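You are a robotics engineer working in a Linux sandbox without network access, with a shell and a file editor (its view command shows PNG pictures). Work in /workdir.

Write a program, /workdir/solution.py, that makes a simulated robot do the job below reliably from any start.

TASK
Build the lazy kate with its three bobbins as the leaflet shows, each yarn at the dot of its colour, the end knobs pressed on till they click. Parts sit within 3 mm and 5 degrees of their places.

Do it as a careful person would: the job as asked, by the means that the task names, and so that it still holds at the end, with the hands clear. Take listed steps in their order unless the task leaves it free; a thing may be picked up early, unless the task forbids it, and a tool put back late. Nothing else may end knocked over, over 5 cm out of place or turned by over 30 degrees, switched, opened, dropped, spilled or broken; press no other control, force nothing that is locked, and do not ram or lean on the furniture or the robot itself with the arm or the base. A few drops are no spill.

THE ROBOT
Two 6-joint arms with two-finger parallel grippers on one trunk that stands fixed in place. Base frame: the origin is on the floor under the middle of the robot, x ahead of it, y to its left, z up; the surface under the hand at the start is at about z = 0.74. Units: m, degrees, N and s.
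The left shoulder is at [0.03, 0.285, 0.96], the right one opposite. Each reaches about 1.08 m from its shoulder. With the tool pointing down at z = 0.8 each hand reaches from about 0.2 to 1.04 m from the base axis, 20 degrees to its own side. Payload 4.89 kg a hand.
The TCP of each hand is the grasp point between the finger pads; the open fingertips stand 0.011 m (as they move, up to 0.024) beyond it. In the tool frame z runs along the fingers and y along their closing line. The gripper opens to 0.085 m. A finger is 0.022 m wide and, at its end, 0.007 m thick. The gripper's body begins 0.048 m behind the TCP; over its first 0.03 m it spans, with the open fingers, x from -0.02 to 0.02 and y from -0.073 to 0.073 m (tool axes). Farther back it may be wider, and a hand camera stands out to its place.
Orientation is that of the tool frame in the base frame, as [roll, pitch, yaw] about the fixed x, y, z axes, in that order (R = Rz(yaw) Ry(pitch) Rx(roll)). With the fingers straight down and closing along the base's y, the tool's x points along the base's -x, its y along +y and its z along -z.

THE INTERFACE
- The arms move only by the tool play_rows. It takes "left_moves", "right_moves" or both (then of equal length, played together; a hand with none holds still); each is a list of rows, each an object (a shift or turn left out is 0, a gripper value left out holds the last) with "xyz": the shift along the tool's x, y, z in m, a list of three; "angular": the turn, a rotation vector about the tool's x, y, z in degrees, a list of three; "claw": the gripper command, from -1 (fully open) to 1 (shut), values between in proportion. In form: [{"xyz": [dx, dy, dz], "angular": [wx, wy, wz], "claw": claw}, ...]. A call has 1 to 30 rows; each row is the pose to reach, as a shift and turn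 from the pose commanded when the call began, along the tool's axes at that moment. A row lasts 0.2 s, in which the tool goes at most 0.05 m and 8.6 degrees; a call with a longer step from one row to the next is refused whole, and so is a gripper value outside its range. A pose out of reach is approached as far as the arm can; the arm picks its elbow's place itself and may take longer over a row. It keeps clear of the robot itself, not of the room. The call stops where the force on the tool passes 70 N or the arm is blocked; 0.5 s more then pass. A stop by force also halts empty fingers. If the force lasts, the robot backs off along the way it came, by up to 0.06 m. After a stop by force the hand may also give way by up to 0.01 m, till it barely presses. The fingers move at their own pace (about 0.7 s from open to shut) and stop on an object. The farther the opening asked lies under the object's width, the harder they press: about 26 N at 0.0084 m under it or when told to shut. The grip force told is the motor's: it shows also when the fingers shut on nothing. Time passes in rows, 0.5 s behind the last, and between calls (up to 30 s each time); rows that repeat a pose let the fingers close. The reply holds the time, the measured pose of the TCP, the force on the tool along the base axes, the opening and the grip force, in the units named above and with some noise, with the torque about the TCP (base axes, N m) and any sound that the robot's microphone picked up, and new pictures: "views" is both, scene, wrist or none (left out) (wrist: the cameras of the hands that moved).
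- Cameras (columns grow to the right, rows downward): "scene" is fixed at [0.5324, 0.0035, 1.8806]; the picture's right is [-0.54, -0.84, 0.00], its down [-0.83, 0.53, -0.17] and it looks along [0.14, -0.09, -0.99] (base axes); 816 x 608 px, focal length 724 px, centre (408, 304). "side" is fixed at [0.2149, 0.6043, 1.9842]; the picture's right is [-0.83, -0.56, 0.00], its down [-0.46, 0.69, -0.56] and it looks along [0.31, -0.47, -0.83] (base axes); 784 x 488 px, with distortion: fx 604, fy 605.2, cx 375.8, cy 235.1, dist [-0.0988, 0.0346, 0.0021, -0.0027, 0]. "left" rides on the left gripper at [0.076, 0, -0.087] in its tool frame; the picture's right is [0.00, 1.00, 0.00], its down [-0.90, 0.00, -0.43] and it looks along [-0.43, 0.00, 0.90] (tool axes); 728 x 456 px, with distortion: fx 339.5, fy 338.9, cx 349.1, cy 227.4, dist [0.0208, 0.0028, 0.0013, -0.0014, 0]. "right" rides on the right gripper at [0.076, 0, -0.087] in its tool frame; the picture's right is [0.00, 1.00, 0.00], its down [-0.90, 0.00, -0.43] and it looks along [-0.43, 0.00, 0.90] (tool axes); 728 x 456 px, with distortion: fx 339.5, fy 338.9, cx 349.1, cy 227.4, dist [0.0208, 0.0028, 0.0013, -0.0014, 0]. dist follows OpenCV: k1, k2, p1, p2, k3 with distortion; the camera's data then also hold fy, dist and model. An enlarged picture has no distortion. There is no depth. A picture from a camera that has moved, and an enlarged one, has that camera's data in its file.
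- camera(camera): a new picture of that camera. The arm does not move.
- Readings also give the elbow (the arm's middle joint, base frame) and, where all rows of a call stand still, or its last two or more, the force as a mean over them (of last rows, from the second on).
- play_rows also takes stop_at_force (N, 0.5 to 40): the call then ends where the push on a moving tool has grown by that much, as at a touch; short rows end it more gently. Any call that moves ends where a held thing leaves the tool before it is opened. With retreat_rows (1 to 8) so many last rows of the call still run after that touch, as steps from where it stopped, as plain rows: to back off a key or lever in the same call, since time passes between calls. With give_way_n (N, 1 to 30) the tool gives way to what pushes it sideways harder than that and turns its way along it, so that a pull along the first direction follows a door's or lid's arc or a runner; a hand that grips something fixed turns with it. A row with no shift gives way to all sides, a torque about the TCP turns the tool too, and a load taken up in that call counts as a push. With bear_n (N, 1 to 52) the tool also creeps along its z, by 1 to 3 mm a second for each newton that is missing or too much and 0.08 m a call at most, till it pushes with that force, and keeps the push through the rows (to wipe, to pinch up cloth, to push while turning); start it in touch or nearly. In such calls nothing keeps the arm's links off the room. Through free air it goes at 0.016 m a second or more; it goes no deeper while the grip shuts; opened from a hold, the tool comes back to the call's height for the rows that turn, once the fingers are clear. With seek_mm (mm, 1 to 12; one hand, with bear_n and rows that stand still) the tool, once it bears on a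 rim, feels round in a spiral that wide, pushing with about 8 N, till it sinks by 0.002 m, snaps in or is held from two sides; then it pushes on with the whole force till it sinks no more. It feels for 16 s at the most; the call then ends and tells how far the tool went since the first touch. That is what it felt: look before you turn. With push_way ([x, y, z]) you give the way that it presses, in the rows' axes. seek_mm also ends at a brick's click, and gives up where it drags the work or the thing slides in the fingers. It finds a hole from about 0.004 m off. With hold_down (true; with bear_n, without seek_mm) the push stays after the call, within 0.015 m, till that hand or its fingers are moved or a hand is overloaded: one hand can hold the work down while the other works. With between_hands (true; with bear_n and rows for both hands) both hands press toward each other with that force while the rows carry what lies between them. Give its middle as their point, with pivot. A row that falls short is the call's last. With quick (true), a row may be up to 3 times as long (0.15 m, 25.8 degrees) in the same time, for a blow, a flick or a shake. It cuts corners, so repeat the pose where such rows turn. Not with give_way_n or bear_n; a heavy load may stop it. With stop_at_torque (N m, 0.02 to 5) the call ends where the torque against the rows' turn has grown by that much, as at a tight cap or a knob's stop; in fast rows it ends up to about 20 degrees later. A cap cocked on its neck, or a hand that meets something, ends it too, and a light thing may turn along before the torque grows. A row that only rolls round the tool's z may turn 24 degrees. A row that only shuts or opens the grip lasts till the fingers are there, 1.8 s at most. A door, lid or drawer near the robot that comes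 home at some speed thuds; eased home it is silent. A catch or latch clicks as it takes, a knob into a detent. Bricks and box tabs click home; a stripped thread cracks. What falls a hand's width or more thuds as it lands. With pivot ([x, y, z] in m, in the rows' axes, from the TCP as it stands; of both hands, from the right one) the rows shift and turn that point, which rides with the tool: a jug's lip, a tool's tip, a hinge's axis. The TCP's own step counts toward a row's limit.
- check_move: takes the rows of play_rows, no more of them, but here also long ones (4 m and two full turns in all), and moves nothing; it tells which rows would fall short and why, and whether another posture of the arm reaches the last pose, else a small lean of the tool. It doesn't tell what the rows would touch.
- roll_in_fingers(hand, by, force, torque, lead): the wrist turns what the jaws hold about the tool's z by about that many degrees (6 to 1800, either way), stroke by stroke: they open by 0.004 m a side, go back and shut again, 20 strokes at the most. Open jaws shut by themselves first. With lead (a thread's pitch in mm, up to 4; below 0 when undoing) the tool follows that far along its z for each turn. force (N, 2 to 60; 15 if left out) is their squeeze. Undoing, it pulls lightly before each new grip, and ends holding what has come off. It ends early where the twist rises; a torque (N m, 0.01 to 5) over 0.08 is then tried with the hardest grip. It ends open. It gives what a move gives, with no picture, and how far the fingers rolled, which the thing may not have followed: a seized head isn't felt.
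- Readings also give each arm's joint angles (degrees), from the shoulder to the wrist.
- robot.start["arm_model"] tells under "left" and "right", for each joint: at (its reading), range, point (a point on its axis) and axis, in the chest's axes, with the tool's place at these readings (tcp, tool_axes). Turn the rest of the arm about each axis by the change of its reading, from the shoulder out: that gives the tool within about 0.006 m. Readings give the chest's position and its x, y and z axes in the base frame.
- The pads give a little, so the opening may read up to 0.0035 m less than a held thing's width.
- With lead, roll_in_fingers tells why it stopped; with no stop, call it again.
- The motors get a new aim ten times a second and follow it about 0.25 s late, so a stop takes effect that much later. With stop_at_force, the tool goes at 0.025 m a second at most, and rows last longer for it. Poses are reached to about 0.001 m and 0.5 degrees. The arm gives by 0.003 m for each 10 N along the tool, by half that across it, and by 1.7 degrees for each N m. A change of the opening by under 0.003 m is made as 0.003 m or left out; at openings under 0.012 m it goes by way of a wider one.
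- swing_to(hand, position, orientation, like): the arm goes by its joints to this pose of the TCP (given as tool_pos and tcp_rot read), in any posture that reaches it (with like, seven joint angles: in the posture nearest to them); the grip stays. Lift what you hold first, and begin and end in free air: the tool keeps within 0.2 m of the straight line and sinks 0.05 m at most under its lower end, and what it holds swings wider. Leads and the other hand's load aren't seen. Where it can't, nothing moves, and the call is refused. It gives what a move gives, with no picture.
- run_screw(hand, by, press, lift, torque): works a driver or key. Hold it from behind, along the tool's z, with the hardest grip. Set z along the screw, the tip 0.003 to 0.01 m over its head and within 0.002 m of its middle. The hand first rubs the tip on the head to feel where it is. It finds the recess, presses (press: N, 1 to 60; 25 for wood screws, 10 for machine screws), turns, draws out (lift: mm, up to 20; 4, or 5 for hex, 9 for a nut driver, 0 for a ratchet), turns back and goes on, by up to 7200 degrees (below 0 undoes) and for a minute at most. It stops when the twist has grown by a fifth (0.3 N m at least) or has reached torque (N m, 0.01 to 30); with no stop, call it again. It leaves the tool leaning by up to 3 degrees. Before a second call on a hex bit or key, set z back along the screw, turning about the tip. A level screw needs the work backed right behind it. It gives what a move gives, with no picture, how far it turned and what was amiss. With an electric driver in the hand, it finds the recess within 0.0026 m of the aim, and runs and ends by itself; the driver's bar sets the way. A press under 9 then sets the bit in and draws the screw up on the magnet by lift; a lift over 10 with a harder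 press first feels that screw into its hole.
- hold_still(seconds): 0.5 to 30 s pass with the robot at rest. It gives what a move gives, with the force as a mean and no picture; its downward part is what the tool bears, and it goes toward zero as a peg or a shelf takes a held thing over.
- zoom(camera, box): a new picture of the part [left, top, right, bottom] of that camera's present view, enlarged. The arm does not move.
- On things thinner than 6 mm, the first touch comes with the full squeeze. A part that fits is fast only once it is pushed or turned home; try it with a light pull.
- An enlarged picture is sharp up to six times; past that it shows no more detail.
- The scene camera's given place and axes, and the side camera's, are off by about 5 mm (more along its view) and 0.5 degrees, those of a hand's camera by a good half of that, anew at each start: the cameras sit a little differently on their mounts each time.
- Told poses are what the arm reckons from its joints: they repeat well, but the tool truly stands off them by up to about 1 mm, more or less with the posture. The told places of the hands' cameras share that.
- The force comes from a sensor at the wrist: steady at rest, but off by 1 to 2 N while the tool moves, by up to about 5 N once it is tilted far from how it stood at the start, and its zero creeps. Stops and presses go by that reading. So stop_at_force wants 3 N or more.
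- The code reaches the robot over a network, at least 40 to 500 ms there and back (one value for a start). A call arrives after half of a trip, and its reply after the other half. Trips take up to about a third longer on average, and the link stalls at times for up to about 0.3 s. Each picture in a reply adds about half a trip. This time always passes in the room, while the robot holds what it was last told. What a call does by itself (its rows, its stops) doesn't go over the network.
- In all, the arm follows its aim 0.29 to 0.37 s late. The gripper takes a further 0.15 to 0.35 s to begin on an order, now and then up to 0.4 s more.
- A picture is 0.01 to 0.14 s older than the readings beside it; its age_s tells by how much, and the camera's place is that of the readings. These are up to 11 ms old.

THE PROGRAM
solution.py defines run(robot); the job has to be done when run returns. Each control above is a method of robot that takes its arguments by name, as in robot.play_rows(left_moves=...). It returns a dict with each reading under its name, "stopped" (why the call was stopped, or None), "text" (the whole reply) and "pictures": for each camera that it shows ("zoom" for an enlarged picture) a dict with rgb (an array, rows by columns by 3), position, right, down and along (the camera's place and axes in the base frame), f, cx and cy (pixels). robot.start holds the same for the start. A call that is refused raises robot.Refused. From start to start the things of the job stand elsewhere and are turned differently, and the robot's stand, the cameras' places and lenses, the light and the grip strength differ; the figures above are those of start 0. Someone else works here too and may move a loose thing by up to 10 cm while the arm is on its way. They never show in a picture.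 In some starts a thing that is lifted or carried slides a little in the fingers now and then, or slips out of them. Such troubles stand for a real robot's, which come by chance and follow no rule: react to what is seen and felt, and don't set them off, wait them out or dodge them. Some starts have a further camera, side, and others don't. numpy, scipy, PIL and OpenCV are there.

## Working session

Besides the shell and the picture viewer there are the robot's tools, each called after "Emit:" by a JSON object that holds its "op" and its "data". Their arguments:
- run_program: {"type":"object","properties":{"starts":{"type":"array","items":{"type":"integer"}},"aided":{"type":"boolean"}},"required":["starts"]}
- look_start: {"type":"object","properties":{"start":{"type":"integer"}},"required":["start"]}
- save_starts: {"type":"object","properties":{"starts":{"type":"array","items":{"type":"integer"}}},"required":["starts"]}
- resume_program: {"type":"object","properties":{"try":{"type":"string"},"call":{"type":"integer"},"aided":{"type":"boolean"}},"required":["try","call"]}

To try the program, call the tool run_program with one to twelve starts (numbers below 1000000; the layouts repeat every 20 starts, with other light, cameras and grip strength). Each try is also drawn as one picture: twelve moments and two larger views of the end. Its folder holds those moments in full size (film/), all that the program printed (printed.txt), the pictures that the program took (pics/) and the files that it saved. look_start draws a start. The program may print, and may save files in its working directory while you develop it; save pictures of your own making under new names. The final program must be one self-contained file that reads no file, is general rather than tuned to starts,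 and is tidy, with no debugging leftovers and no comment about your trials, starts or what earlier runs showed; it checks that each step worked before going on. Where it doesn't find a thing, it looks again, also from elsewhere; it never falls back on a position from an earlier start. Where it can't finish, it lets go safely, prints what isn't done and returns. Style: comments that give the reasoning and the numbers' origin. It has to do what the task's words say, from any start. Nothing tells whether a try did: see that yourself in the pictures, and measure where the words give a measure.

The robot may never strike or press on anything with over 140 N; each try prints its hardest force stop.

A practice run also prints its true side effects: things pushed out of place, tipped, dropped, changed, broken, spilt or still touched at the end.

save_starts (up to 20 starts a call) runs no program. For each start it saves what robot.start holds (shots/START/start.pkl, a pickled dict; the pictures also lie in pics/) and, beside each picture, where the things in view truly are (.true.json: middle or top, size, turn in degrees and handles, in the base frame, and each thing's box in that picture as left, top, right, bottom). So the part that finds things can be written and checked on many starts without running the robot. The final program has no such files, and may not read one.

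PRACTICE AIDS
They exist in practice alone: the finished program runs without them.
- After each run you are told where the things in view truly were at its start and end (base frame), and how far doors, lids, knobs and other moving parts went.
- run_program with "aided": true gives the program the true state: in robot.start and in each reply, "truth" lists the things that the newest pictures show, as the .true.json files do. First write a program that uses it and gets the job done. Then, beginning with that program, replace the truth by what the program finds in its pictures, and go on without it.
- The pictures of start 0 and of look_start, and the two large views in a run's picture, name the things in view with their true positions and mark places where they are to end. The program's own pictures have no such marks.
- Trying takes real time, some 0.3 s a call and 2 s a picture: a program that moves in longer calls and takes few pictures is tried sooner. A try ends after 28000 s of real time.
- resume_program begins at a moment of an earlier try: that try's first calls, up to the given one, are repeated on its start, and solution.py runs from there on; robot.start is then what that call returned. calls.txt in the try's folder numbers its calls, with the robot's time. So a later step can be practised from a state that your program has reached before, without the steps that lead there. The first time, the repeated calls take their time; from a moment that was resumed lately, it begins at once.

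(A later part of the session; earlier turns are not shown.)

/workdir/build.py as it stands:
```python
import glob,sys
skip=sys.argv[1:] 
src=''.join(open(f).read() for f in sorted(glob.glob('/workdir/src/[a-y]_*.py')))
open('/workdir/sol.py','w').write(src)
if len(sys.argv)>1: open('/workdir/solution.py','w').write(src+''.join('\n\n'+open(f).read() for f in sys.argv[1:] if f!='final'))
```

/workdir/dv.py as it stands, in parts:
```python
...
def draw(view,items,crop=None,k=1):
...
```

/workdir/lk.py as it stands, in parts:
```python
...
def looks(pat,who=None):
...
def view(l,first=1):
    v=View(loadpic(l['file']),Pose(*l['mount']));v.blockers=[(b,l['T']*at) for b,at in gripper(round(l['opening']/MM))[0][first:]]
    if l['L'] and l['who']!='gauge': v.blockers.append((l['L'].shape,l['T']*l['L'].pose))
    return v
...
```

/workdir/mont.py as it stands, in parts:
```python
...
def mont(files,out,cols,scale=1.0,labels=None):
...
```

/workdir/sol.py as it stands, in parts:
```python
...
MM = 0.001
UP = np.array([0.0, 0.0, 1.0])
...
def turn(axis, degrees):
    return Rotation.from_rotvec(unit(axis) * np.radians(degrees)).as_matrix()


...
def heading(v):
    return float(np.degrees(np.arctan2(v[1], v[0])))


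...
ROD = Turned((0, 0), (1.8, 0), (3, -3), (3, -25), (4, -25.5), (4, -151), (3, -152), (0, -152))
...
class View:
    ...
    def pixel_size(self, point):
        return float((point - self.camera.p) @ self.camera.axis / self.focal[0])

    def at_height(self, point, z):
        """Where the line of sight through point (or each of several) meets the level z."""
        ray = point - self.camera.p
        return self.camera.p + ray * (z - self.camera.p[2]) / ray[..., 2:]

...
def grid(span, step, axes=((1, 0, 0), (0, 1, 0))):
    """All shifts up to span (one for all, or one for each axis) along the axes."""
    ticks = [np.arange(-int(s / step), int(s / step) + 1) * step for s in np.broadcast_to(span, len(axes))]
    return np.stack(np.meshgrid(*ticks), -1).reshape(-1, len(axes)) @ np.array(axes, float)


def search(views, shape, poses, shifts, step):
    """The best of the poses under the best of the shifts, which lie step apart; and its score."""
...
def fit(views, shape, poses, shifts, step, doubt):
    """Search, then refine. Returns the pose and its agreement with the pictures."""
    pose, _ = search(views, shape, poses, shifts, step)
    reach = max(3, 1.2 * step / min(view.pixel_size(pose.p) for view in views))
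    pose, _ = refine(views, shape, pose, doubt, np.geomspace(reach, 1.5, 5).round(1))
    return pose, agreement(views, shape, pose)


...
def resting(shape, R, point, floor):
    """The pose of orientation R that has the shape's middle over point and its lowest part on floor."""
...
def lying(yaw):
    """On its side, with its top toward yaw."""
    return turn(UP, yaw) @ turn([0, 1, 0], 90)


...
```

```bash
cd /workdir && sed -n 1,330p src/f_job.py
```

```text
# ----------------------------------------------------------------- the job

# The leaflet's steps in their order, with how high each layer's top ends over the base. The bar
# rests on the rods' shoulders, 3 mm clear of the flanges.
TOPS = {kind: top * MM for kind, top in
        dict(rod=131, washer=9, whorl=23, core=93, flange=103, bar=118, knob=141).items()}
BITES = {"rod": 52 * MM, "core": 25 * MM, "knob": 18 * MM}     # how far the fingertips reach down a tall part
SAFE_HEIGHT = 0.19          # over the table: the finished kate is 169 mm high
SPARE = 12 * MM             # by so much the fingers open wider than a part
SEEN = 0.2                  # the agreement from which a thing counts as seen
ATTEMPTS = 8


def parking(hand):
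    """Out of the other arm's way and of the scene camera's view of the base. A load stays over the table."""
    if hand.load:
        return Pose([0.62, 0.45 * hand.outward, 1.08], hand.aim.R)
    return Pose([0.33, 0.55 * hand.outward, 1.12], pointing_down(0))


def grasps(thing):
    """The ways to take a thing: (cost, tool pose). Leaning and turning cost a little."""
    shape = thing.shape

    def tool(tips, R):
        return Pose(tips - R[:, 2] * tip_reach(shape.width), R)

    if thing.lies:
        # Leaning 45 degrees toward its top, the hand can stand it up. From above it can only move it.
        # A rod is too thin for leaning fingers.
        ways = [(0, 0, 45, min(22 * MM, shape.height / 2))]
        ways += [(6 + abs(lean) / 10, half, lean, shape.height / 2) for half in (0, 180) for lean in (0, -20, 20)]
        for cost, half, lean, below_top in ways:
            R = pointing_down(heading(thing.pose.axis) + half, lean)
            room = shape.radius - 1.5 * MM - 11 * MM * abs(np.sin(np.radians(lean)))
            if abs(heading(-R[:, 0])) <= 110 and room > 0:
                yield cost, tool(thing.pose(-below_top * UP) + R[:, 2] * min(14 * MM, room / -R[2, 2]), R)
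        return
    along = half_turn(heading(thing.pose.R[:, 0]))
    for yaw, lean in itertools.product([along] if shape is BAR else range(-90, 91, 10), (0, -15, 15, -30, 30)):
        # The lower corner of the 22 mm wide fingers stays 2 mm over what the thing stands on.
        bite = min(BITES.get(thing.kind, 1), shape.height - 2 * MM - 11 * MM * abs(np.sin(np.radians(lean))))
        if bite > 4 * MM:
            R = swing(UP, thing.pose.axis) @ pointing_down(yaw, lean)
            # The bar is taken 18 mm off its middle, which brings an end hole under the hand's camera.
            aside = turn(UP, yaw)[:, 0] * -18 * MM * (shape is BAR)
            yield abs(yaw) / 60 + abs(lean) / 5, tool(thing.pose(-bite * UP) + swing(UP, thing.pose.axis) @ aside, R)


def plain_grip(name):
    """How a standing part sits in the fingers when it is taken from straight above."""
    thing = Thing(name, Pose())
    return Load.taken(thing, min(grasps(thing), key=lambda grasp: grasp[0])[1])


def opening_for(thing):
    return min(thing.shape.width + SPARE, FULL_OPEN)


class Job:
    def __init__(self, robot):
        self.robot = robot
        self.left, self.right = self.hands = [Hand(robot, "left"), Hand(robot, "right")]
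        self.table = Table()
        self.scene_mount = Pose()
        self.yarns = []         # the dots' colours, place by place
        self.aimed_at = None    # the part last carried toward its place
        self.clicked = set()    # the places whose knobs were heard to click

    # Getting about

    def travel(self, hand, *targets, opening=None):
        """Straight up, across over everything, and down through the targets."""
        self.park(self.other(hand))
        self.fly(hand, *targets, opening=opening)

    def other(self, hand):
        return self.left if hand is self.right else self.right

    def fly(self, hand, *targets, opening=None):
        ends = hand.aim, targets[0]
        height = max(self.safe_level(hand, end) for end in ends)
        while True:
            over = [hand.within_reach(end.raised(max(0, height - end.p[2]))) for end in ends]
            way = [over[0].nudged(k * over[0].offset_to(over[1])) for k in np.linspace(0.1, 0.9, 9)]
            if height > 1.1 or not self.table.leaflet or all(clearance(tool, FULL_OPEN, [self.table.leaflet]) > 20 * MM for tool in way):
                break
            height += 30 * MM
        legs = [[via] * int(via.p[2] > end.p[2] + 3 * MM) for via, end in zip(over, ends)]
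        yaws = [heading(-end.R[:, 0]) for end in ends]
        # The last joint cannot turn through the half turn, so a wide turn is led the other way round.
        halfway = [Pose(way[4].p, pointing_down(np.mean(yaws)))] * int(abs(yaws[1] - yaws[0]) > 150)
        legs = legs[0] + halfway + legs[1]
        if hand.aim.p[2] < height - 40 * MM:        # ease off the surface, or out of a socket
            hand.move(hand.aim.raised(24 * MM), *legs, *targets, step=[12 * MM] + [FAST] * (len(legs) + len(targets)), opening=opening)
        else:
            hand.move(*legs, *targets, opening=opening)

    def safe_level(self, hand, tool):
        """The TCP's height at which the fingers and their load, turned like tool, pass over everything."""
        lowest = (hand.load.hull @ tool.R[2]).min() if hand.load else 0
        return self.table.level + SAFE_HEIGHT + max(tip_reach(0), 10 * MM - lowest)

    def park(self, hand):
        if np.linalg.norm(hand.pose.p - parking(hand).p) > 30 * MM:
            self.fly(hand, parking(hand))

    def holder(self):
        return next((hand for hand in self.hands if hand.load), None)

    # Finding the base and the parts

    def scene(self):
        for hand in self.hands:
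            self.park(hand)
        return View(self.robot.camera(camera="scene")["pictures"]["scene"], self.scene_mount)

    def hand_charts(self):
        """Wide views from the hands, for what the scene camera does not show."""
        for hand, x, y in itertools.product(self.hands, (0.62, 0.8), (0.4, 0.1)):
            self.travel(hand, hand.within_reach(Pose([x, y * hand.outward, self.table.level + 0.34], pointing_down(0))))
            yield Chart(hand.look())

    def prepare(self):
        """Measure the base and, on it, how each camera truly sits. Then list the parts."""
        self.table = table = Table()
        for chart in itertools.chain([Chart(self.scene())], self.hand_charts()):
            table.leaflet = table.leaflet or chart.leaflet(table.level)
            table.find_base(chart)
            if table.base:
                break
        else:
            raise Setback("the base is not to be seen")
        views = self.calibrate(self.right) + self.calibrate(self.left)
        table.level = table.base.p[2] - BASE.height

        # Of the three dots, blue has the most blue against red, and yellow the least blue against green.
        tints = np.median([tint_of(view.sample(view.blurred(1.5), view.project(table.base(DOTS)))) for view in views], axis=0)
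        blue, yellow = np.argmax(tints[:, 1] - tints[:, 0]), np.argmin(tints[:, 1])
        if blue == yellow or np.ptp(tints[:, 1]) < 0.5:
            raise Setback("the dots' colours are unclear")
        self.yarns = ["blue" if place == blue else "yellow" if place == yellow else "red" for place in range(3)]

        view = self.scene()
        seen, score = fit([view], BASE, [table.base], grid(24 * MM, 2 * MM), 2 * MM, [10 * MM, 10 * MM, 15 * MM, 0.5, 0.5, 1])
        if score > SEEN:
            view.camera = table.base * seen.inverse() * view.camera
            self.scene_mount = view.told.inverse() * view.camera
        table.leaflet = None
        table.survey(Chart(view))

    def calibrate(self, hand):
        """Five views of the base, from different sides and angles, fix both its pose and the camera's mount."""
        base, views, matches = self.table.base, [], []
        for yaw, lean, distance, off in ((0, 0, 0.34, 17), (-70, 0, 0.28, 17), (0, 20, 0.28, 10), (70, 0, 0.28, 17), (0, -20, 0.28, 22)):
            self.travel(hand, hand.within_reach(camera_on(base.p, pointing_down(yaw, lean), distance, off)), opening=FULL_OPEN)
            view = hand.look(base.p, 0.11 if views else 0.15)
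            turns = [0] if views else [by + half for by in (-3, -1.5, 0, 1.5, 3) for half in (0, 180)]
            poses = [resting(BASE, turn(UP, by) @ base.R, base(BASE.middle), base.p[2] - BASE.height) for by in turns]
            seen, score = fit([view], BASE, poses, grid((10 if views else 24) * MM, 1.5 * MM), 1.5 * MM, [5 * MM] * 3 + [0.5, 0.5, 1])
            if score < SEEN:
                raise Setback("the base is not where it was")
            if not views:
                base = Pose(seen.p, turn(UP, heading(seen.R[:, 0])))
            views.append(view)
            matches.append(view.match(BASE, seen, 1.5, 0.7))

        def unpack(x):
            return Pose().nudged(x[:6]), base.nudged(np.r_[x[6:9], 0, 0, x[9]])

        def errors(x):
            mount, pose = unpack(x)
            return np.concatenate([misfit(view, m, pose, view.told * mount) * np.sqrt(m[3]) for view, m in zip(views, matches)])

        best = least_squares(errors, np.zeros(10), loss="soft_l1", f_scale=0.2, x_scale=1e-3)
        if np.median(abs(best.fun)) > 0.8:      # pixels; views that agree leave about 0.3
            raise Setback("the views of the base disagree")
        hand.mount, self.table.base = unpack(best.x)
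        return views

    def sight_base(self, hand, point, margin):
        """Correct the base's place from a picture of the part round this point."""
        base, *built = self.table.kate()
        view = hand.look(point, margin)
        view.blockers += [(thing.shape, thing.pose) for thing in built]
        poses = [base.pose.nudged(np.radians([0, 0, 0, 0, 0, by])) for by in (0, -2, 2)]
        pose, score = fit([view], BASE, poses, grid(12 * MM, 1.2 * MM), 1.2 * MM, [3 * MM, 3 * MM, 0, 0, 0, 2])
        if score < SEEN:
            raise Setback("the base is not where it was")
        self.table.base = pose

    def look_round(self, attempt):
        """After a setback nothing is taken to be where it was. If setbacks go on, the hands look too."""
        table, holder, base = self.table, self.holder(), self.table.base
        chart = Chart(self.scene())
        table.find_base(chart)
        if not holder:
            for chart in itertools.chain([chart], self.hand_charts() if attempt % 3 == 0 else []):
                table.survey(chart)
        if table.base is not base or attempt % 3 == 2:
            hand, yaw = holder or self.nearest(table.base.p), half_turn(heading(table.base.R[:, 1]))
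            self.travel(hand, hand.within_reach(camera_on(table.base.p, pointing_down(yaw), 0.45, 8)))
            self.sight_base(hand, table.base.p, 0.16)

    def nearest(self, point):
        return min(self.hands, key=lambda hand: np.linalg.norm(hand.pose.p - point))

    def locate(self, views, thing, span):
        """A loose thing's pose from close views. Which level it rests on, and how, is tried out too."""
        shape, middle, spans, axes = thing.shape, thing.middle, span, np.eye(3)[:2]
        floors = self.table.floors(middle, (75 if shape is ROD else 25) * MM)

        def guesses(turns, floors):
            for R, floor in itertools.product(turns, floors):
                height = resting(shape, R, middle, floor)(shape.middle)[2]
                yield resting(shape, R, views[0].at_height(middle, height), floor)

        if shape is ROD and not thing.lies:
            shape, poses = rod_top(ROD.height - SOCKET_DEPTH), [thing.pose]
        elif shape is BAR:
            poses = guesses([turn(UP, by) @ thing.pose.R for by in range(-8, 9)], floors)
        elif thing.lies:
            yaw = heading(thing.pose.axis)
            turns = range(-4, 5) if shape is ROD else range(-8, 9, 4)
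            poses = guesses([lying(yaw + by + half) for by in turns for half in (0, 180)[:1 + (shape is not CORE)]], floors)
            if shape is ROD:        # a streak tells little of where it ends
                spans, axes = np.array([2, 0.7]) * span, turn(UP, yaw).T[:2]
        else:
            poses = guesses([np.eye(3)], floors)
        pose, score = fit(views, shape, poses, grid(spans, MM, axes), MM, [2 * MM, 2 * MM, MM, 1, 1, 3])

        # A disc or a lying rod may hang over a board's edge, and a knob may have fallen on its side.
        unusual = []
        if thing.kind in ("washer", "whorl", "flange") and (len(floors) > 1 or score < 1.5 * SEEN):
            unusual = guesses([turn(turn(UP, way)[0], by) for way in range(0, 360, 30) for by in (10, 20, 30)], [min(floors)])
        elif shape is ROD and len(floors) > 1:
            unusual = guesses([lying(heading(pose.axis) + by + half) @ turn([0, 1, 0], pitch) for by in range(-4, 5, 2)
                               for half in (0, 180) for pitch in (-21, -16, -11, 11, 16, 21)], [min(floors)])
        elif shape is KNOB and not thing.lies:
            unusual = guesses([lying(way) for way in range(0, 360, 15)], floors)
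        if unusual:
            other = fit(views, shape, unusual, grid(spans, 1.5 * MM, axes), 1.5 * MM, [3 * MM] * 3 + [8] * 3)
            pose, score = other if other[1] > 1.15 * score else (pose, score)
        if score < SEEN:
            raise Setback(f"the {thing.name} is not where it was")
        if angle_between(pose.axis, UP) < 4:
            pose = Pose(pose.p, swing(pose.axis, UP) @ pose.R)
        return Thing(thing.name, pose, thing.score)

    # Taking and putting down

    def options(self, hand, thing, place):
        """The grasps as (rating, gap to other things, tool pose), the best first.

        A tight gap counts against a grasp, and so does an arm that is stretched, here or at the thing's place."""
        others = [other for other in self.table.things() if other.distance(thing.middle) < 0.25]
        rated = []
        for cost, tool in sorted(grasps(thing), key=lambda grasp: grasp[0]):
            if rated and cost > min(option[0] for option in rated) + 3.1:
                break
            gap = clearance(tool, opening_for(thing), others)
            stretch = hand.overreach(tool)
            if not thing.lies:
                stretch += self.stance(hand, Load.taken(thing, tool), place)[0]
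            elif thing.shape is ROD:
                stretch += self.stance(self.other(hand), plain_grip("rod"), place)[0]
            rated.append((cost + stretch / (2 * MM) + max(0, 7 - gap / MM) + 10 * (gap < MM), gap, tool))
        return sorted(rated, key=lambda option: option[0])

    def pick(self, name, place):
        """Go to the likeliest such part, measure it from high up and again from just above, and grip it."""
        table, thing = self.table, self.table.visit(name)
        if thing is None:
            raise Setback(f"no {name} is to be seen")
        hand = min(self.hands, key=lambda hand: self.options(hand, thing, place)[0][0] - 5 * hand.outward * (thing.middle - table.base.p)[1])
        self.park(self.other(hand))

        def approach():
            _, gap, grasp = next((option for option in self.options(hand, thing, place) if hand.reaches(option[2])), (0, 0, None))
            if grasp is None:
                raise Setback(f"the {name} is out of reach")
            tips = gripper(round(opening_for(thing) / MM))[1]
            hover = grasp.raised(thing.hull[:, 2].max() + 12 * MM - grasp(tips)[:, 2].min())
            return grasp, gap, hover, hand.within_reach(hover.raised(max(0.11, self.safe_level(hand, hover) - hover.p[2])))

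        def hover_over(hover, high):
            if clearance(hover, opening_for(thing), table.things()) < 2 * MM:
                raise Setback(f"there is no room for the hand over the {name}")
            hand.move(*[high] * int(np.linalg.norm(hand.aim.offset_to(hover)[3:]) > np.radians(5)), hover)

        grasp, gap, hover, high = approach()
        self.travel(hand, high, opening=opening_for(thing))
        views = [hand.look(thing.hull, 20 * MM)]
        thing = self.locate(views, thing, 14 * MM)
        grasp, gap, hover, high = approach()
        hover_over(hover, high)
        views.append(hand.look(thing.hull, 8 * MM))
        thing = self.locate(views, thing, 4 * MM)
        grasp, gap, hover, high = approach()
        if gap < 0.8 * MM:
            raise Setback(f"there is no room for the fingers at the {name}")
        if np.linalg.norm(hand.aim.offset_to(hover) * [1, 1, 0, 0.1, 0.1, 0.1]) > 1.5 * MM:
            hover_over(hover, high)
        hand.move(grasp, step=5 * MM, stop_at_force=8)
        if hand.pose.p[2] > grasp.p[2] + 3 * MM:
            raise Setback(f"the fingers met something on their way to the {name}")
        hand.move(hand.aim, opening=0)
        if not hand.grips(thing.shape):
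            hand.move(hand.aim, opening=opening_for(thing))
            raise Setback(f"the fingers did not close on the {name}")
        hand.load = Load.taken(thing, hand.pose)
        table.visited.pop()
        return hand

    def release(self, hand):
        """Open, and rise clear."""
        opening, hand.load = opening_for(hand.load), None
        high = hand.within_reach(hand.aim.raised(max(50 * MM, self.safe_level(hand, hand.aim) - hand.aim.p[2])))
        hand.move(hand.aim, hand.aim.raised(24 * MM), high, step=[FAST, 12 * MM, FAST], opening=opening)

    def put_down(self, hand, place):
        """Stand the load on a free spot; or, if the grip does not allow that, lay it where a better grip can be had."""
        load, table = hand.load, self.table
        turns = [load.upright(yaw) if load.tilt < 55 else load.level(yaw) for yaw in (0, 45, -45, 90, -90)]
        for spot, R in itertools.product(table.free_spots([0.68, 0.3 * hand.outward]), turns):
            floor = table.floors(spot, 0)[0]
            thing = Thing(load.name, resting(load.shape, R @ load.pose.R, spot, floor))
            others = [other for other in table.things() if other.hull[:, 2].max() > floor + 2 * MM]
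```

```bash
cd /workdir && sed -n 330,620p src/f_job.py
```

```text
            others = [other for other in table.things() if other.hull[:, 2].max() > floor + 2 * MM]
            if table.floors(spot, 8 * MM + np.abs(thing.hull - spot)[:, :2].max()) != [floor] or min(other.distance(thing.hull).min() for other in others) < 18 * MM:
                continue
            tool = thing.pose * load.pose.inverse()
            if clearance(tool, opening_for(load), others) > 8 * MM and self.options(hand, thing, place)[0][0] < (2 if load.tilt > 55 and load.kind != "rod" else 8) and hand.reaches(tool):
                self.travel(hand, tool.raised(15 * MM))
                hand.move(tool.raised(-8 * MM), step=2.5 * MM, stop_at_force=4)
                self.release(hand)
                table.loose.append(thing)
                return
        raise Setback(f"there is no room to put the {load.name} down")

    def hand_over(self, giver, place):
        """Pass a rod that is held crosswise to the other hand, which takes it by its top. Returns that hand.

        The rod slants at 45 degrees in free air, so that each hand leans by only that much."""
        taker, grip = self.other(giver), plain_grip("rod")
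        slant = turn([1, 0, 0], -45 * taker.outward)        # tips a rod's top toward the taker
        top = np.array([0.6, 0.05 * taker.outward, self.table.level + 0.36])
        taking = Pose(top, slant @ pointing_down(-90 * taker.outward) @ grip.pose.R) * grip.pose.inverse()
        R = min([slant.T @ pointing_down(yaw) for yaw in (-90, 90)], key=lambda R: angle_between(R @ giver.load.pose.axis, slant[:, 2]))
        R = swing(R @ giver.load.pose.axis, slant[:, 2]) @ R
        self.travel(giver, Pose(top - R @ giver.load.pose.p, R))
        self.fly(taker, taking * Pose([0, 0, -0.09]), opening=opening_for(grip))
        taker.move(taking * Pose([0, 0, -0.06]))
        taker.move(taking, step=5 * MM, stop_at_force=6)
        if not taker.reply["stopped"]:
            taker.move(taker.aim, opening=0)
        if not taker.grips(ROD):
            taker.move(taker.aim, taking * Pose([0, 0, -0.09]), opening=opening_for(grip))
            self.put_down(giver, place)
            raise Setback("the other hand did not get hold of the rod")
        taker.load, giver.load = Load.taken(giver.carried(), taker.pose), None
        giver.move(giver.aim, giver.aim * Pose([0, 0, -0.06]), step=15 * MM, opening=opening_for(grip))
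        return taker

    # Putting together

    def gauge(self, hand):
        """Measure how the load sits in the fingers, since it may have slid or tipped between the pads."""
        held, closing = hand.carried(), hand.pose.R[:, 1]
        shape = held.shape.squashed(1, hand.opening / held.shape.width, 1) if held.kind == "washer" else held.shape
        view = hand.look(held.hull, 18 * MM, at_load=True)
        # A shift along the line of sight changes the picture least, and so is tried in five times longer steps.
        sight = unit(held.middle - view.camera.p)
        ways = [np.cross(sight, closing), closing, 5 * sight]

        def fitted(pose, spans, odds):
            pose, score = fit([view], shape, [pose], grid(np.array(spans) * MM, 0.4 * MM, ways), 0.4 * MM, [1.5 * MM] * 3 + [1.5] * 3)
            return pose, score * odds

        slid = fitted(held.pose, [15, 1.2, 2.8], 0.9)
        fits = [fitted(held.pose, [2, 1.6, 0], 1), slid]
        middle = Pose(slid[0](held.shape.middle))
        for ticks in (-4, -3, -2, -1, 1, 2, 3, 4):      # a tick moves its rim by 2 mm
            by = ticks * min(0.075, 2 * MM / np.linalg.norm(held.shape.half[::2]))
            tipped = middle.nudged(np.r_[0, 0, 0, closing * by]) * middle.inverse() * slid[0]
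            tipped, _ = search([view], shape, [tipped], grid(np.array([6, 0, 2]) * MM, 0.8 * MM, ways), 0.8 * MM)
            fits.append(fitted(tipped, [1.2, 0.4, 1.2], 0.86))
        pose, score = max(fits, key=lambda found: found[1])
        if score < SEEN:
            raise Setback(f"the {held.name} is not seen clearly in the fingers")
        hand.load = Load(held.name, hand.pose.inverse() * pose)

    def gauge_rod(self, hand):
        """A polished rod mirrors what is round it, and only its head shows well. That gives the line of
        sight on which the head lies; a touch of the foot can tell the rest."""
        held = hand.carried()
        view = hand.look(held.pose.p, 24 * MM, at_load=True)
        shifts = grid(np.array([1.8, 22]) * MM, 0.25 * MM, [hand.pose.R[:, 1], held.pose.axis])
        pose, score = fit([view], ROD_HEAD, [held.pose], shifts, 0.25 * MM, [0.2 * MM] * 3 + [0] * 3)
        if score > 1.25 * SEEN:
            hand.load = Load("rod", hand.pose.inverse() * pose)

    def bare_length(self, place):
        """How much of the rod still shows."""
        return TOPS["rod"] - max([0] + [pose.p[2] for (name, at), pose in self.table.built.items()
                                        if name != "rod" and (at == place or name == "bar")])

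    def stance(self, hand, load, place):
        """Where to hold a load so that the camera sees both it and its place: (overreach, yaw, tool pose).

        A rod waits 55 mm over its hole; the rest 30 mm over the rod's tip and 35 mm aside."""
        base, stances = self.table.base, []
        for yaw in [half_turn(heading(base.R[:, 0]))] if load.kind == "bar" else (0, 30, -30, 60, -60, 90, -90):
            over = load.over(base(PLACES[place] + (55 * MM if load.kind == "rod" else TOPS["rod"] + 30 * MM) * UP), yaw)
            inward = np.copysign(1, turn(UP, yaw)[:, 1] @ (hand.shoulder - base.p))
            aside = {"rod": [0, 0, 0], "bar": [0, 48 * inward, 0]}.get(load.kind, [35, 0, 0])
            waiting = over.shifted(turn(UP, yaw) @ aside * MM)
            stances.append((max(hand.overreach(over), hand.overreach(waiting)), yaw, waiting))
        return min(stances, key=lambda stance: stance[0])

    def sight_tip(self, hand, place):
        """Measure a rod's tip, and take the base to stand right under it."""
        known, length = self.table.base * Pose(PLACES[place] + TOPS["rod"] * UP), min(self.bare_length(place), 45 * MM)
        view = hand.look([known.p, known(-length * UP)], 14 * MM)
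        tip, score = fit([view], rod_top(length), [known], grid(5 * MM, 0.4 * MM), 0.4 * MM, [2 * MM, 2 * MM, 0.3 * MM, 0.5, 0.5, 0])
        if score < SEEN:
            raise Setback("a rod's tip is not where it should be")
        self.table.base = self.table.base.shifted((tip.p - known.p) * [1, 1, 0])
        return tip.p

    def poise(self, hand, entry, within):
        """Come to rest, lined up, a little over the pose in which the load enters."""
        hand.move(entry.raised(22 * MM), entry.raised(12 * MM), step=[FAST, 10 * MM])
        hand.line_up(entry, hand.load.foot, within)

    def lower(self, hand, entry, depth):
        """Feel the load down to depth under entry at the most, slowly where chamfers meet. Returns how far it sank."""
        over = hand.pose.p[2] - entry.p[2]
        stages = (2 * MM, 4 * MM), (-min(6 * MM, depth), 1.6 * MM), (-depth, 5 * MM if depth > 40 * MM else 2.5 * MM)
        levels, steps = zip(*[(level, step) for level, step in stages if level < over])
        hand.move(*[hand.aim.raised(level - over) for level in levels], step=steps, stop_at_force=7)
        return entry.p[2] - hand.pose.p[2]

    def plant(self, hand, place, yaw, probe):
        """Stand a rod in its hole. Returns whether it went in."""
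        self.gauge_rod(hand)
        self.sight_base(hand, self.table.base(PLACES[place]), 75 * MM)
        load = hand.load
        entry = load.over(self.table.base(PLACES[place]) + turn(UP, yaw)[:, 0] * probe * 3 * MM, yaw)
        self.poise(hand, entry, 0.6 * MM)
        sunk = self.lower(hand, entry, HOLE_DEPTH + 17 * MM)
        if sunk > HOLE_DEPTH - 7 * MM:
            return True
        # The foot has met the base's top, which shows where on its line of sight the head truly is.
        sight = load.pose.p - CAMERA_AT
        hand.load = Load("rod", load.pose.shifted(sight * np.clip(sunk, -9 * MM, 6 * MM) / (sight @ load.pose.axis)))
        return False

    def thread(self, hand, place, yaw, probe):
        """Lead a part down its rod as far as the hand has room. Returns whether it went on."""
        self.gauge(hand)
        load, tip = hand.load, self.sight_tip(hand, place)
        # How far off its bore still finds the tip, whose flat end has a radius of 1.8 mm.
        play = (1.3 if load.kind == "knob" else 3) * MM
        entry, depth = load.over(tip + turn(UP, yaw)[:, 0] * probe * play, yaw), self.bare_length(place) + MM
        while depth > 5 * MM and clearance(entry.raised(-depth), opening_for(load), self.table.kate()) < 2.5 * MM:
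            depth -= 2 * MM
        self.poise(hand, entry, 0.3 * play)
        needed = min(depth - 3 * MM, (8 if load.kind == "knob" else 20) * MM)       # a knob meets its catch 11 mm down
        return self.lower(hand, entry, depth) > needed

    def bridge(self, hand, place, yaw, probe):
        """Lay the bar over the three rods. Returns whether it went on.

        Its holes find a tip from 1.5 mm off, and each tip has 1.2 mm of play. So all three are
        measured, from higher up and farther aside, where the hand hides none of them."""
        waiting, (along, across, _) = hand.aim, turn(UP, yaw).T
        aside = across * np.copysign(55 * MM, across @ (waiting.p - self.table.base.p))
        hand.move(hand.within_reach(waiting.shifted(aside + 0.115 * UP)))
        tips = np.array([self.sight_tip(hand, each) for each in range(3)])
        row = turn(UP, heading(tips[2] - tips[0]))
        middles = tips @ row - PLACES       # where each tip would have the bar's middle, in the row's axes
        middle = row @ (middles.min(axis=0) + middles.max(axis=0)) / 2

        # The tip under the camera and the bar, seen together from close by, tie the row to the hand.
        hand.move(waiting)
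        self.gauge(hand)
        load, near = hand.load, int(np.argmin(tips @ along))
        middle += self.sight_tip(hand, near) - tips[near] + along * probe * 0.7 * MM
        entry = load.over(middle, yaw + half_turn(heading(row[:, 0]) - heading(load.upright(yaw) @ load.pose.R[:, 0])))
        self.poise(hand, entry, 0.4 * MM)

        # Were one end to miss, the bar would tip in the pads and wedge on the other rods. So it first goes
        # just past the tips' 3 mm cones. There a miss bears 1.2 N or more, on an arm of about 0.1 m.
        free = hand.burden()
        self.lower(hand, entry, 4.5 * MM)
        if hand.reply["stopped"] or abs(hand.burden() - free) @ [1, 1 / 0.1] > 1.8:
            return False
        return self.lower(hand, entry, self.bare_length(place) + MM) > 20 * MM

    def insert(self, hand, place):
        """After two misses the aim is varied between the pads, the way in which the camera judges worst."""
        means = {"rod": self.plant, "bar": self.bridge}.get(hand.load.kind, self.thread)
        for probe in (0, 0, 1, -1, 0, 2, -2):
            _, yaw, waiting = self.stance(hand, hand.load, place)
            self.travel(hand, hand.within_reach(waiting))
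            if means(hand, place, yaw, probe):
                return
        if hand.load.kind != "rod":
            self.put_down(hand, place)
        raise Setback("a part did not go in")

    def confirm(self, hand, name, place, yaws):
        """Whether the part is seen at its place and height: from where the hand is (None), or from a side."""
        thing = Thing(name, self.table.base * Pose(PLACES[place] + TOPS[name.split()[-1]] * UP))
        shape = rod_top(TOPS["rod"]) if name == "rod" else thing.shape
        for yaw in yaws:
            if yaw is not None or name == "bar":
                above = thing.pose.p * [1, 1, 0] + (self.table.level + SAFE_HEIGHT + 75 * MM) * UP
                self.travel(hand, hand.within_reach(Pose(above, pointing_down(yaw or 0))), opening=FULL_OPEN)
            view = hand.look(thing.pose(shape.hull), 12 * MM)
            pose, score = fit([view], shape, [thing.pose], grid(np.array([1.6, 1.6, 4]) * MM, 0.8 * MM, np.eye(3)), 0.8 * MM, [MM, MM, 2 * MM, 1, 1, 1])
            if score > SEEN and np.all(abs(pose.p - thing.pose.p) < np.array([3, 3, 4.5]) * MM):
                self.table.add(thing, place)
                return True
        return False

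    def add(self, name, place):
        # A part that was let go or lost over its place may have ended there after all.
        if self.aimed_at == (name, place) and not self.holder():
            self.aimed_at = None
            if self.confirm(self.nearest(self.table.base.p), name, place, (0, 60)):
                return
        hand = self.holder() or self.pick(name, place)
        for _ in range(2):      # a part that lay on its side is stood up, after being moved if need be
            if hand.load.tilt > 38 and name == "rod":
                hand = self.hand_over(hand, place)
            elif hand.load.tilt > 38:
                self.put_down(hand, place)
                hand = self.pick(name, place)
        self.aimed_at = name, place
        self.insert(hand, place)
        self.release(hand)
        if not self.confirm(hand, name, place, (None, 0, 60, -60)):
            raise Setback(f"the {name} is not seen in its place")

    def press(self, place):
        """The pads would slide along a knob before it clicks, so the shut fingertips push on its top."""
        top = self.table.base(PLACES[place] + TOPS["knob"] * UP)
        hand = self.nearest(top)
        for lean in (0, -15, -30):      # leaning back, the arm reaches farther, and pushes with the fingertips' edge
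            R = pointing_down(heading(top - hand.shoulder), lean)
            tool = Pose(top - R @ [11 * MM if lean else 0, 0, tip_reach(0)], R)
            if not hand.overreach(tool.raised(25 * MM)):
                break
        hand.clicks = 0
        self.travel(hand, tool.raised(8 * MM), opening=0)
        for force in (34, 40):      # push fits take 30 N at the most
            # The arm gives 3 mm for each 10 N, so the rows have to lead well past the knob's top.
            hand.move(tool.raised(-35 * MM), step=1.5 * MM, stop_at_force=force)
            hand.move(tool.raised(25 * MM))
            if hand.clicks:
                self.clicked.add(place)
                return

    def persist(self, step, *arguments):
        for attempt in range(ATTEMPTS):
            try:
                if attempt and step != self.prepare:
                    self.look_round(attempt)
                return step(*arguments)
            except (Setback, self.robot.Refused) as setback:
                print("Setback:", setback)
        raise Setback(f"{ATTEMPTS} attempts failed")

    def parts(self, kind):
        return [(f"{self.yarns[place]} core" if kind == "core" else kind, place) for place in ([1] if kind == "bar" else range(3))]

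    def build(self):
        self.persist(self.prepare)
        for kind in TOPS:
            # A lying part goes last, when the others have left room to stand it up.
            for name, place in sorted(self.parts(kind), key=lambda part: any(thing.lies for thing in self.table.loose if thing.name == part[0])):
                self.persist(self.add, name, place)
                if kind == "knob":
                    self.persist(self.press, place)

    def undone(self):
        if not self.yarns:
            return ["the whole build"]
        return ([f"{name} at the {self.yarns[place]} dot" for kind in TOPS for name, place in self.parts(kind) if (name, place) not in self.table.built]
                + [f"click at the {self.yarns[place]} dot" for place in range(3) if place not in self.clicked])

    def withdraw(self, hand):
        """Set down what the hand still holds, and take it clear."""
        for step in (lambda: hand.load and self.put_down(hand, 1), lambda: self.park(hand)):
            try:
                step()
            except (Setback, self.robot.Refused) as setback:
                print("Setback:", setback)


def run(robot):
    job = Job(robot)
    try:
        job.build()
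    except Setback as setback:
        print("Giving up:", setback)
    for hand in job.hands:
        job.withdraw(hand)
    print("Not done: " + ", ".join(job.undone()) if job.undone() else "The lazy kate is built.")
```

```bash
cd /workdir && python build.py && cat t_lr.py | head -50; cat runs/014_start143/log.txt | head -80; cat dv.py mont.py
```

```text
from lk import *
ims=[];lab=[]
fs=[f for s in (140,142,143,145,147,150) for f in sorted(glob.glob(f'runs/013_start{s}/pics/*_scene.png'))[-1:]]+[sorted(glob.glob(d+'/pics/*_scene.png'))[1] for d in sorted(glob.glob('runs/01[01]_start*'))]
for f in fs:
    sc=View(loadpic(f));ch=Chart(sc);T=Table();T.leaflet=ch.leaflet(T.level);T.find_base(ch);T.survey(ch)
    t0=time.process_time();r=[t for t in T.loose if t.name=='rod' and t.lies];print([round(p[2],2) for p in ch.peaks('rod',2)],end='')
    print(f[5:18],f'{time.process_time()-t0:.1f}s',[(t.middle.round(3).tolist(),round(t.score,2)) for t in r],'sockets',[round(t.score,2) for t in T.loose if t.name=='rod' and not t.lies])
    if len(ims)<12:
        c=ch.chance['steel'][40:220,200:460]
        ims+=[cv2.resize(draw(sc,[(ROD,t.pose) for t in r]),(468,349)),cv2.resize(np.repeat((np.clip(c,0,1)*255).astype(np.uint8)[...,None],3,-1),None,fx=1.8,fy=1.8)];lab+=[f[5:18]]*2
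mont(ims,'v/a.png',4,1,lab)
   r 237.9 fly [ 0.6292 -0.0023  1.0101] e [-1.1 -0.3 -0. ] [-0. -0.  0.] F [-0.1, 0.1, -0.5] w 0.0853 {'opening': 0.085} 
    look calibrate call 3
    fit calibrate 0.68 [ 0.6509 -0.0016  0.7751] d [ 5.5 -8.9  3.1] lean [0.  0.3] n10 0.2s
   r 241.5 fly [0.6489 0.0039 0.9559] e [-0.6 -0.3 -0.2] [-0.2  0.  -0. ] F [-0.1, 0.0, -0.8] w 0.0853 {'opening': 0.085} 
    look calibrate call 5
    fit calibrate 0.64 [ 0.6494 -0.0009  0.7753] d [-1.5  0.7  0.2] lean [0.2 0. ] n1 0.0s
   r 245.4 fly [ 0.7286 -0.0085  0.9431] e [-0.  -0.4 -0.4] [ 0.  -0.1  0.1] F [0.1, -0.1, -0.8] w 0.0853 {'opening': 0.085} 
    look calibrate call 7
    fit calibrate 0.66 [ 0.6514 -0.0015  0.7741] d [ 0.5  0.1 -1. ] lean [ 0. -0.] n1 0.0s
   r 249.2 fly [ 0.6489 -0.0071  0.9559] e [-0.5 -0.3  0.5] [ 0.1 -0.4 -0. ] F [0.4, 0.4, -0.8] w 0.0853 {'opening': 0.085} 
    look calibrate call 9
    fit calibrate 0.64 [ 0.6512 -0.0003  0.7753] d [0.3 1.3 0.2] lean [-0.2  0.1] n1 0.0s
   r 253.0 fly [ 0.5647 -0.0016  0.9274] e [-0.2  0.4  0.1] [-0.3  0.1 -0. ] F [0.4, 0.4, -0.9] w 0.0853 {'opening': 0.085} 
    look calibrate call 11
    fit calibrate 0.60 [ 0.6494 -0.0008  0.7756] d [-1.5  0.8  0.5] lean [0.  0.4] n1 0.0s
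    calibrate (array([-0.4419, -1.0399,  2.4992]), array([0.1155, 0.1901, 0.6737]), array([ 0.6503, -0.0002,  0.7724]), -143.4493482110246)
   r 257.7 fly [ 0.33 -0.55  1.12] e [ 0.2  0.4 -0.1] [-0.  -0.1 -0.2] F [-0.3, -0.2, -0.7] w 0.0853 {'opening': None} 
   l 261.9 fly [ 0.6268 -0.0002  1.0105] e [0.5 0.8 0.3] [ 0. -0. -0.] F [-0.2, 0.4, 0.3] w 0.0853 {'opening': 0.085} 
    look calibrate call 14
    fit calibrate 0.67 [ 0.6473 -0.0014  0.7729] d [  4.2 -10.8   0.6] lean [-0.  0.] n10 0.2s
   l 265.5 fly [0.6453 0.0041 0.9537] e [0.8 0.7 0.2] [0.  0.2 0. ] F [-0.1, -0.1, 0.8] w 0.0853 {'opening': 0.085} 
    look calibrate call 16
    fit calibrate 0.65 [0.6459 0.0012 0.7722] d [-1.4  2.6 -0.8] lean [ 0.  -0.1] n1 0.0s
   l 269.3 fly [0.7272 0.0044 0.9409] e [ 0.6  0.2 -0. ] [-0.3 -0.   0.1] F [0.8, 0.0, 0.5] w 0.0853 {'opening': 0.085} 
    look calibrate call 18
    fit calibrate 0.64 [ 0.6468 -0.0015  0.7725] d [-0.5 -0.1 -0.5] lean [-0.1 -0.1] n1 0.0s
   l 273.2 fly [ 0.6453 -0.0069  0.9537] e [-0.2 -0.2  0.4] [-0.1 -0.1  0.3] F [0.2, -0.3, 0.3] w 0.0853 {'opening': 0.085} 
    look calibrate call 20
    fit calibrate 0.68 [ 0.6495 -0.0017  0.7726] d [ 2.2 -0.3 -0.4] lean [ 0.  -0.2] n1 0.0s
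   l 277.0 fly [ 0.5611 -0.0014  0.9253] e [-0.2  0.4  0. ] [-0.  -0.1 -0.1] F [-0.7, -0.1, 0.8] w 0.0853 {'opening': 0.085} 
    look calibrate call 22
    fit calibrate 0.60 [ 0.6463 -0.0014  0.7722] d [-0.9 -0.  -0.7] lean [-0.   0.1] n1 0.0s
    calibrate (array([2.5046, 2.7426, 1.0196]), array([ 0.2852, -0.1463,  0.1625]), array([0.6483, 0.0004, 0.7722]), -143.08514851423251)
   l 281.8 fly [0.33 0.55 1.12] e [-0.1 -0.3  1.3] [-0.1 -0.1  0.2] F [0.3, -0.3, -0.2] w 0.0853 {'opening': None} 
    fit prepare 0.65 [ 0.6519 -0.0017  0.769 ] d [ 3.6 -2.2 -3.2] lean [ 0. -0.] n1 0.0s
    prepare (['red', 'yellow', 'blue'], np.float64(0.7402297226725287), 'base [0.645 0.005 0.756] 1.00 | thick tray [0.637 0.284 0.754] 0.44 | thin tray [ 0.66  -0.316  0.746] 0.33 | washer [0.717 0.262 0.773] 0.56 | washer [0.647 0.261 0.773] 0.55 | washer [0.577 0.259 0.773] 0.33 | whorl [ 0.577 -0.199  0.759] 0.45 | whorl [ 0.573 -0.316  0.759] 0.44 | whorl [ 0.551 -0.432  0.759] 0.40 | flange [ 0.66  -0.229  0.757] 0.59 | flange [ 0.66  -0.403  0.757] 0.59 | flange [ 0.66  -0.316  0.757] 0.57 | bar [0.634 0.374 0.774] 0.54 | knob [0.62  0.317 0.779] 0.46 | knob [0.727 0.097 0.783] 0.42 | knob [0.711 0.142 0.751] 0.28 | red core [ 0.74  -0.303  0.787] 0.60 | yellow core [ 0.842 -0.368  0.775] 0.56 | blue core [ 0.748 -0.199  0.787] 0.55 | rod [0.6   0.358 0.822] 0.01 | rod [0.655 0.359 0.822] 0.02 | rod [0.71  0.36  0.822] 0.01 | rod [0.673 0.21  0.822] 0.18 | rod [0.618 0.208 0.822] 0.49 | rod [0.563 0.207 0.822] 0.35 | rod [ 0.633 -0.044  0.776] 0.54 L | leaflet [ 0.92  -0.051  0.869] 1.00')
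== add ['rod', 0]
    options left yaw 81 lean 0 rating 6.0 gap 112.7
    options right yaw 81 lean 0 rating 6.0 gap 112.7
    options right yaw 81 lean 0 rating 6.0 gap 112.7
   r 288.9 fly [ 0.633  -0.0444  0.9539] e [-1.2  0.4 -0.1] [ 0.   0.3 -0.2] F [-0.4, 0.3, -1.0] w 0.02 {'opening': np.float64(0.02)} 
    look pick call 27
    fit locate 0.33 [0.6472 0.0297 0.7443] d [ 26.  149.2 -31.9] lean [ 8.7 56.6] n36 0.7s
    fit locate 0.33 [ 0.6241 -0.12    0.7434] d [  1.6  -6.9 -55.1] lean [ -8.6 -54.1] n60 0.6s
    locate rod [ 0.6356 -0.0454  0.7442] axis [0.15 0.99 0.  ]
    options right yaw 81 lean 0 rating 37.1 gap -14.1
!! pick there is no room for the hand over the rod
!! add there is no room for the hand over the rod
   r 294.8 fly [ 0.33 -0.55  1.12] e [ 1.2 -0.6 -1.2] [ 0.1 -0.1  0.3] F [0.3, 0.8, -0.5] w 0.02 {'opening': None} 
    look_round base [0.645 0.005 0.756] 1.00 | thick tray [0.637 0.284 0.754] 0.43 | thin tray [ 0.66  -0.316  0.746] 0.33 | washer [0.647 0.261 0.773] 0.55 | washer [0.717 0.262 0.773] 0.55 | washer [0.577 0.259 0.773] 0.32 | whorl [ 0.573 -0.316  0.759] 0.44 | whorl [ 0.577 -0.199  0.759] 0.44 | whorl [ 0.551 -0.432  0.759] 0.41 | flange [ 0.66  -0.229  0.757] 0.59 | flange [ 0.66  -0.403  0.757] 0.58 | flange [ 0.66  -0.316  0.757] 0.57 | bar [0.634 0.374 0.774] 0.54 | knob [0.62  0.317 0.779] 0.46 | knob [0.727 0.097 0.783] 0.42 | knob [0.711 0.142 0.751] 0.29 | red core [ 0.74  -0.303  0.787] 0.60 | yellow core [ 0.842 -0.368  0.775] 0.57 | blue core [ 0.748 -0.199  0.787] 0.55 | rod [0.6   0.358 0.822] -0.00 | rod [0.655 0.359 0.822] 0.01 | rod [0.71  0.36  0.822] 0.03 | rod [0.673 0.209 0.822] 0.19 | rod [0.618 0.208 0.822] 0.49 | rod [0.563 0.207 0.822] 0.36 | rod [ 0.633 -0.044  0.776] 0.55 L | leaflet [ 0.92  -0.051  0.869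] 1.00
== add ['rod', 0]
    options left yaw -0 lean 0 rating 0.0 gap 34.0
    options right yaw -0 lean 0 rating 0.0 gap 34.0
    options left yaw -0 lean 0 rating 0.0 gap 34.0
   l 302.0 fly [0.6181 0.2084 1.0441] e [ 0.2 -0.5 -1.3] [0.1 0.1 0.2] F [0.0, -0.2, 0.0] w 0.02 {'opening': np.float64(0.02)} 
    look pick call 33
    fit locate 0.52 [0.6174 0.2085 0.8982] d [-0.7  0.1 -0. ] lean [-0.3  0. ] n1 0.1s
    locate rod [0.6174 0.2085 0.8222] axis [-0.  0.  1.]
    options left yaw -0 lean 0 rating 0.0 gap 33.4
   l 304.8 hover_over [0.6174 0.2085 0.934 ] e [-0.6  0.6 -0.3] [ 0.1  0.1 -0.1] F [0.0, 0.2, 0.4] w 0.02  
    look pick call 36
    fit locate 0.41 [0.6175 0.2085 0.8979] d [ 0.1 -0.  -0.3] lean [0.2 0.1] n1 0.1s
    locate rod [0.6175 0.2085 0.8219] axis [0. 0. 1.]
    options left yaw -0 lean 0 rating 0.0 gap 33.4
   l 309.2 pick [0.6175 0.2085 0.8699] e [-0.1  0.1 -0. ] [ 0.1  0.1 -0.3] F [0.0, -0.6, 0.7] w 0.02 {'stop_at_force': 8} 
   l 311.0 pick [0.6174 0.2085 0.8699] e [0.1 0.1 0.1] [ 0.1  0.1 -0.2] F [-0.1, 0.2, 0.4] w 0.008 {'opening': 0} 
    pick [  0.1  -0.  -27.9] [0.1 0. ]
   l 315.2 fly [0.7243 0.0575 0.9513] e [0.3 0.1 0.1] [ 0.1 -0.2  0.2] F [-0.2, -0.1, 0.2] w 0.008 {'opening': None} 
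    look gauge_rod call 41
    fit gauge_rod 0.54 [0.7244 0.0568 0.9787] d [-0.1 -0.8 -0.6] lean [-0.2 -0.1] n1 0.0s
    gauge_rod [  0.2  -0.8 -27.3]
    look sight_base call 42
    fit sight_base 0.64 [0.6481 0.0005 0.7722] d [-0.2  0.   0. ] lean [-0. -0.] n3 0.0s
   l 318.0 poise [0.7244 0.058  0.9089] e [-0.1 -0.2 -0.5] [ 0.1 -0.2  0.2] F [0.1, -0.5, -0.3] w 0.008  
   l 322.6 lower [0.7244 0.0579 0.8593] e [-0.4 -0.  15.8] [ 0.1 -0.1  0.1] F [0.7, -0.3, 1.3] w 0.008 {'stop_at_force': 7} ["stopped in row 19 (left hand): the force on the tool changed by as much as was asked; the commanded pose now lies on the row's line, as far along as the tool go"]
    lower depth 21.8 of 38.0 off [-0.  -0.1]
   l 325.4 release [0.724  0.0579 0.9539] e [ 0.6  0.5 -0. ] [-0.3  0.3  0. ] F [-0.4, -0.3, -0.3] w 0.0195 {'opening': np.float64(0.02)} 
    look confirm call 46
    fit confirm 0.37 [0.7253 0.0574 0.9002] d [ 1.1  0.1 -3. ] lean [0.3 0. ] n1 0.0s
== add ['rod', 1]
import numpy as np, cv2, json, pickle
from scipy.spatial.transform import Rotation as Rot
np.set_printoptions(precision=4,suppress=True,linewidth=200)
def loadpic(f):
    d=json.load(open(f.replace('.png','.json')));d['rgb']=cv2.imread(f)[:,:,::-1].copy();return d
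class V:
    def __init__(s,d):
        s.rgb=d['rgb'];s.C=np.array(d['position'],float);s.A=np.array([d['right'],d['down'],d['along']],float).T
        s.f=np.array([d['f'],d.get('fy',d['f'])]);s.c=np.array([d['cx'],d['cy']]);s.dist=d.get('dist')
    def proj(s,P):
        q=(np.asarray(P)-s.C)@s.A;x=q[...,0]/q[...,2];y=q[...,1]/q[...,2]
        if s.dist is not None:
            k1,k2,p1,p2,k3=s.dist;r=x*x+y*y;g=1+r*(k1+r*(k2+r*k3))
            x,y=x*g+2*p1*x*y+p2*(r+2*x*x),y*g+p1*(r+2*y*y)+2*p2*x*y
        return np.stack([x,y],-1)*s.f+s.c
    def plane(s,uv,z):
        d=s.A@np.r_[(np.array(uv)-s.c)/s.f,1];return s.C+d*(z-s.C[2])/d[2]
    def ortho(s,c,half,res,ex=(1,0,0),ey=(0,1,0)):
        g=np.arange(-half,half+1e-9,res);X,Y=np.meshgrid(g,g)
        uv=s.proj(np.array(c)+X[...,None]*np.array(ex)+Y[...,None]*np.array(ey)).astype(np.float32)
        return cv2.remap(s.rgb,uv[...,0],uv[...,1],cv2.INTER_CUBIC)
import glob,re
def truth(s):
    T={}
    for f in glob.glob(f'/workdir/shots/{s%20}/pics/*.true.json'):
        for t in json.load(open(f))['things']: T[(t['name'],tuple(t['centre']))]=t
    return list(T.values())
def draw(view,items,crop=None,k=1):
    im=cv2.resize(view.rgb[:,:,::-1].astype(np.uint8),None,fx=k,fy=k,interpolation=cv2.INTER_CUBIC);allp=[]
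    for shape,pose in items:
        _,px,_=view.edges_of(shape,pose);allp.append(px)
        for u in px: cv2.circle(im,tuple(int(round(x*16)) for x in (u+0.5)*k-0.5),10,(0,255,0),-1,cv2.LINE_AA,4)
    if crop and len(np.concatenate(allp)):
        a=np.concatenate(allp)*k;lo=np.maximum(a.min(0)-crop,0).astype(int);hi=(a.max(0)+crop).astype(int);im=im[lo[1]:hi[1],lo[0]:hi[0]]
    return im
import sys,cv2,numpy as np
def mont(files,out,cols,scale=1.0,labels=None):
    ims=[cv2.imread(f) if isinstance(f,str) else f for f in files]
    ims=[cv2.resize(i,None,fx=scale,fy=scale,interpolation=cv2.INTER_AREA if scale<1 else cv2.INTER_CUBIC) for i in ims]
    h=max(i.shape[0] for i in ims);w=max(i.shape[1] for i in ims)
    rows=(len(ims)+cols-1)//cols
    M=np.zeros((h*rows,w*cols,3),np.uint8)
    for k,i in enumerate(ims):
        r,c=divmod(k,cols);M[r*h:r*h+i.shape[0],c*w:c*w+i.shape[1]]=i
        l=labels[k] if labels else (files[k][-28:] if isinstance(files[k],str) else str(k))
        cv2.putText(M,str(l),(c*w+4,r*h+14),0,0.45,(0,255,0),1)
    cv2.imwrite(out,M)
if __name__=='__main__':
    mont(sys.argv[4:],sys.argv[1],int(sys.argv[2]),float(sys.argv[3]))
```

```bash
cd /workdir && cat > t_a.py <<'E'
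from lk import *
l=next(looks('014_start143',['pick']));v=view(l)
print(l['file'],v.pixel_size(np.array([0.633,-0.044,0.776])))
ims=[]
for floor in (0.7722,0.7402,0.7522):
  for half in (0,180):
    mid=np.array([0.633,-0.044,0.776])
    m=v.at_height(mid,floor+0.004)
    poses=[resting(ROD,lying(81+by+half),m,floor) for by in np.arange(-4,4.1,1)]
    axes=turn(UP,81).T[:2]
    p,s=search([v],ROD,poses,grid(np.array([28,10])*MM,MM,axes),MM)
    p2,s2=fit([v],ROD,poses,grid(np.array([28,10])*MM,MM,axes),MM,[2*MM,2*MM,MM,1,1,3])
    print(floor,half,round(s,3),round(s2,3),p2(ROD.middle)*1000,heading(p2.axis))
    ims.append(draw(v,[(ROD,p2)],30,2))
mont(ims,'v/a.png',6,1)
E
python t_a.py
```

```text
/workdir/runs/014_start143/pics/189_zoom.png 0.000423927999706197
0.7722 0 0.317 0.33 [635.39 -45.42 776.09] 81.88338559808265
0.7722 180 0.327 0.251 [634.68 -45.25 775.58] -97.70898130959473
0.7402 0 0.361 0.346 [635.37 -45.35 744.17] 81.72786044443012
0.7402 180 0.321 0.294 [635.58 -45.38 744.28] -99.15346936890568
0.7522 0 0.329 0.342 [635.37 -45.86 756.3 ] 81.78047254965986
0.7522 180 0.292 0.261 [635.04 -45.27 756.07] -97.96768981712887
```

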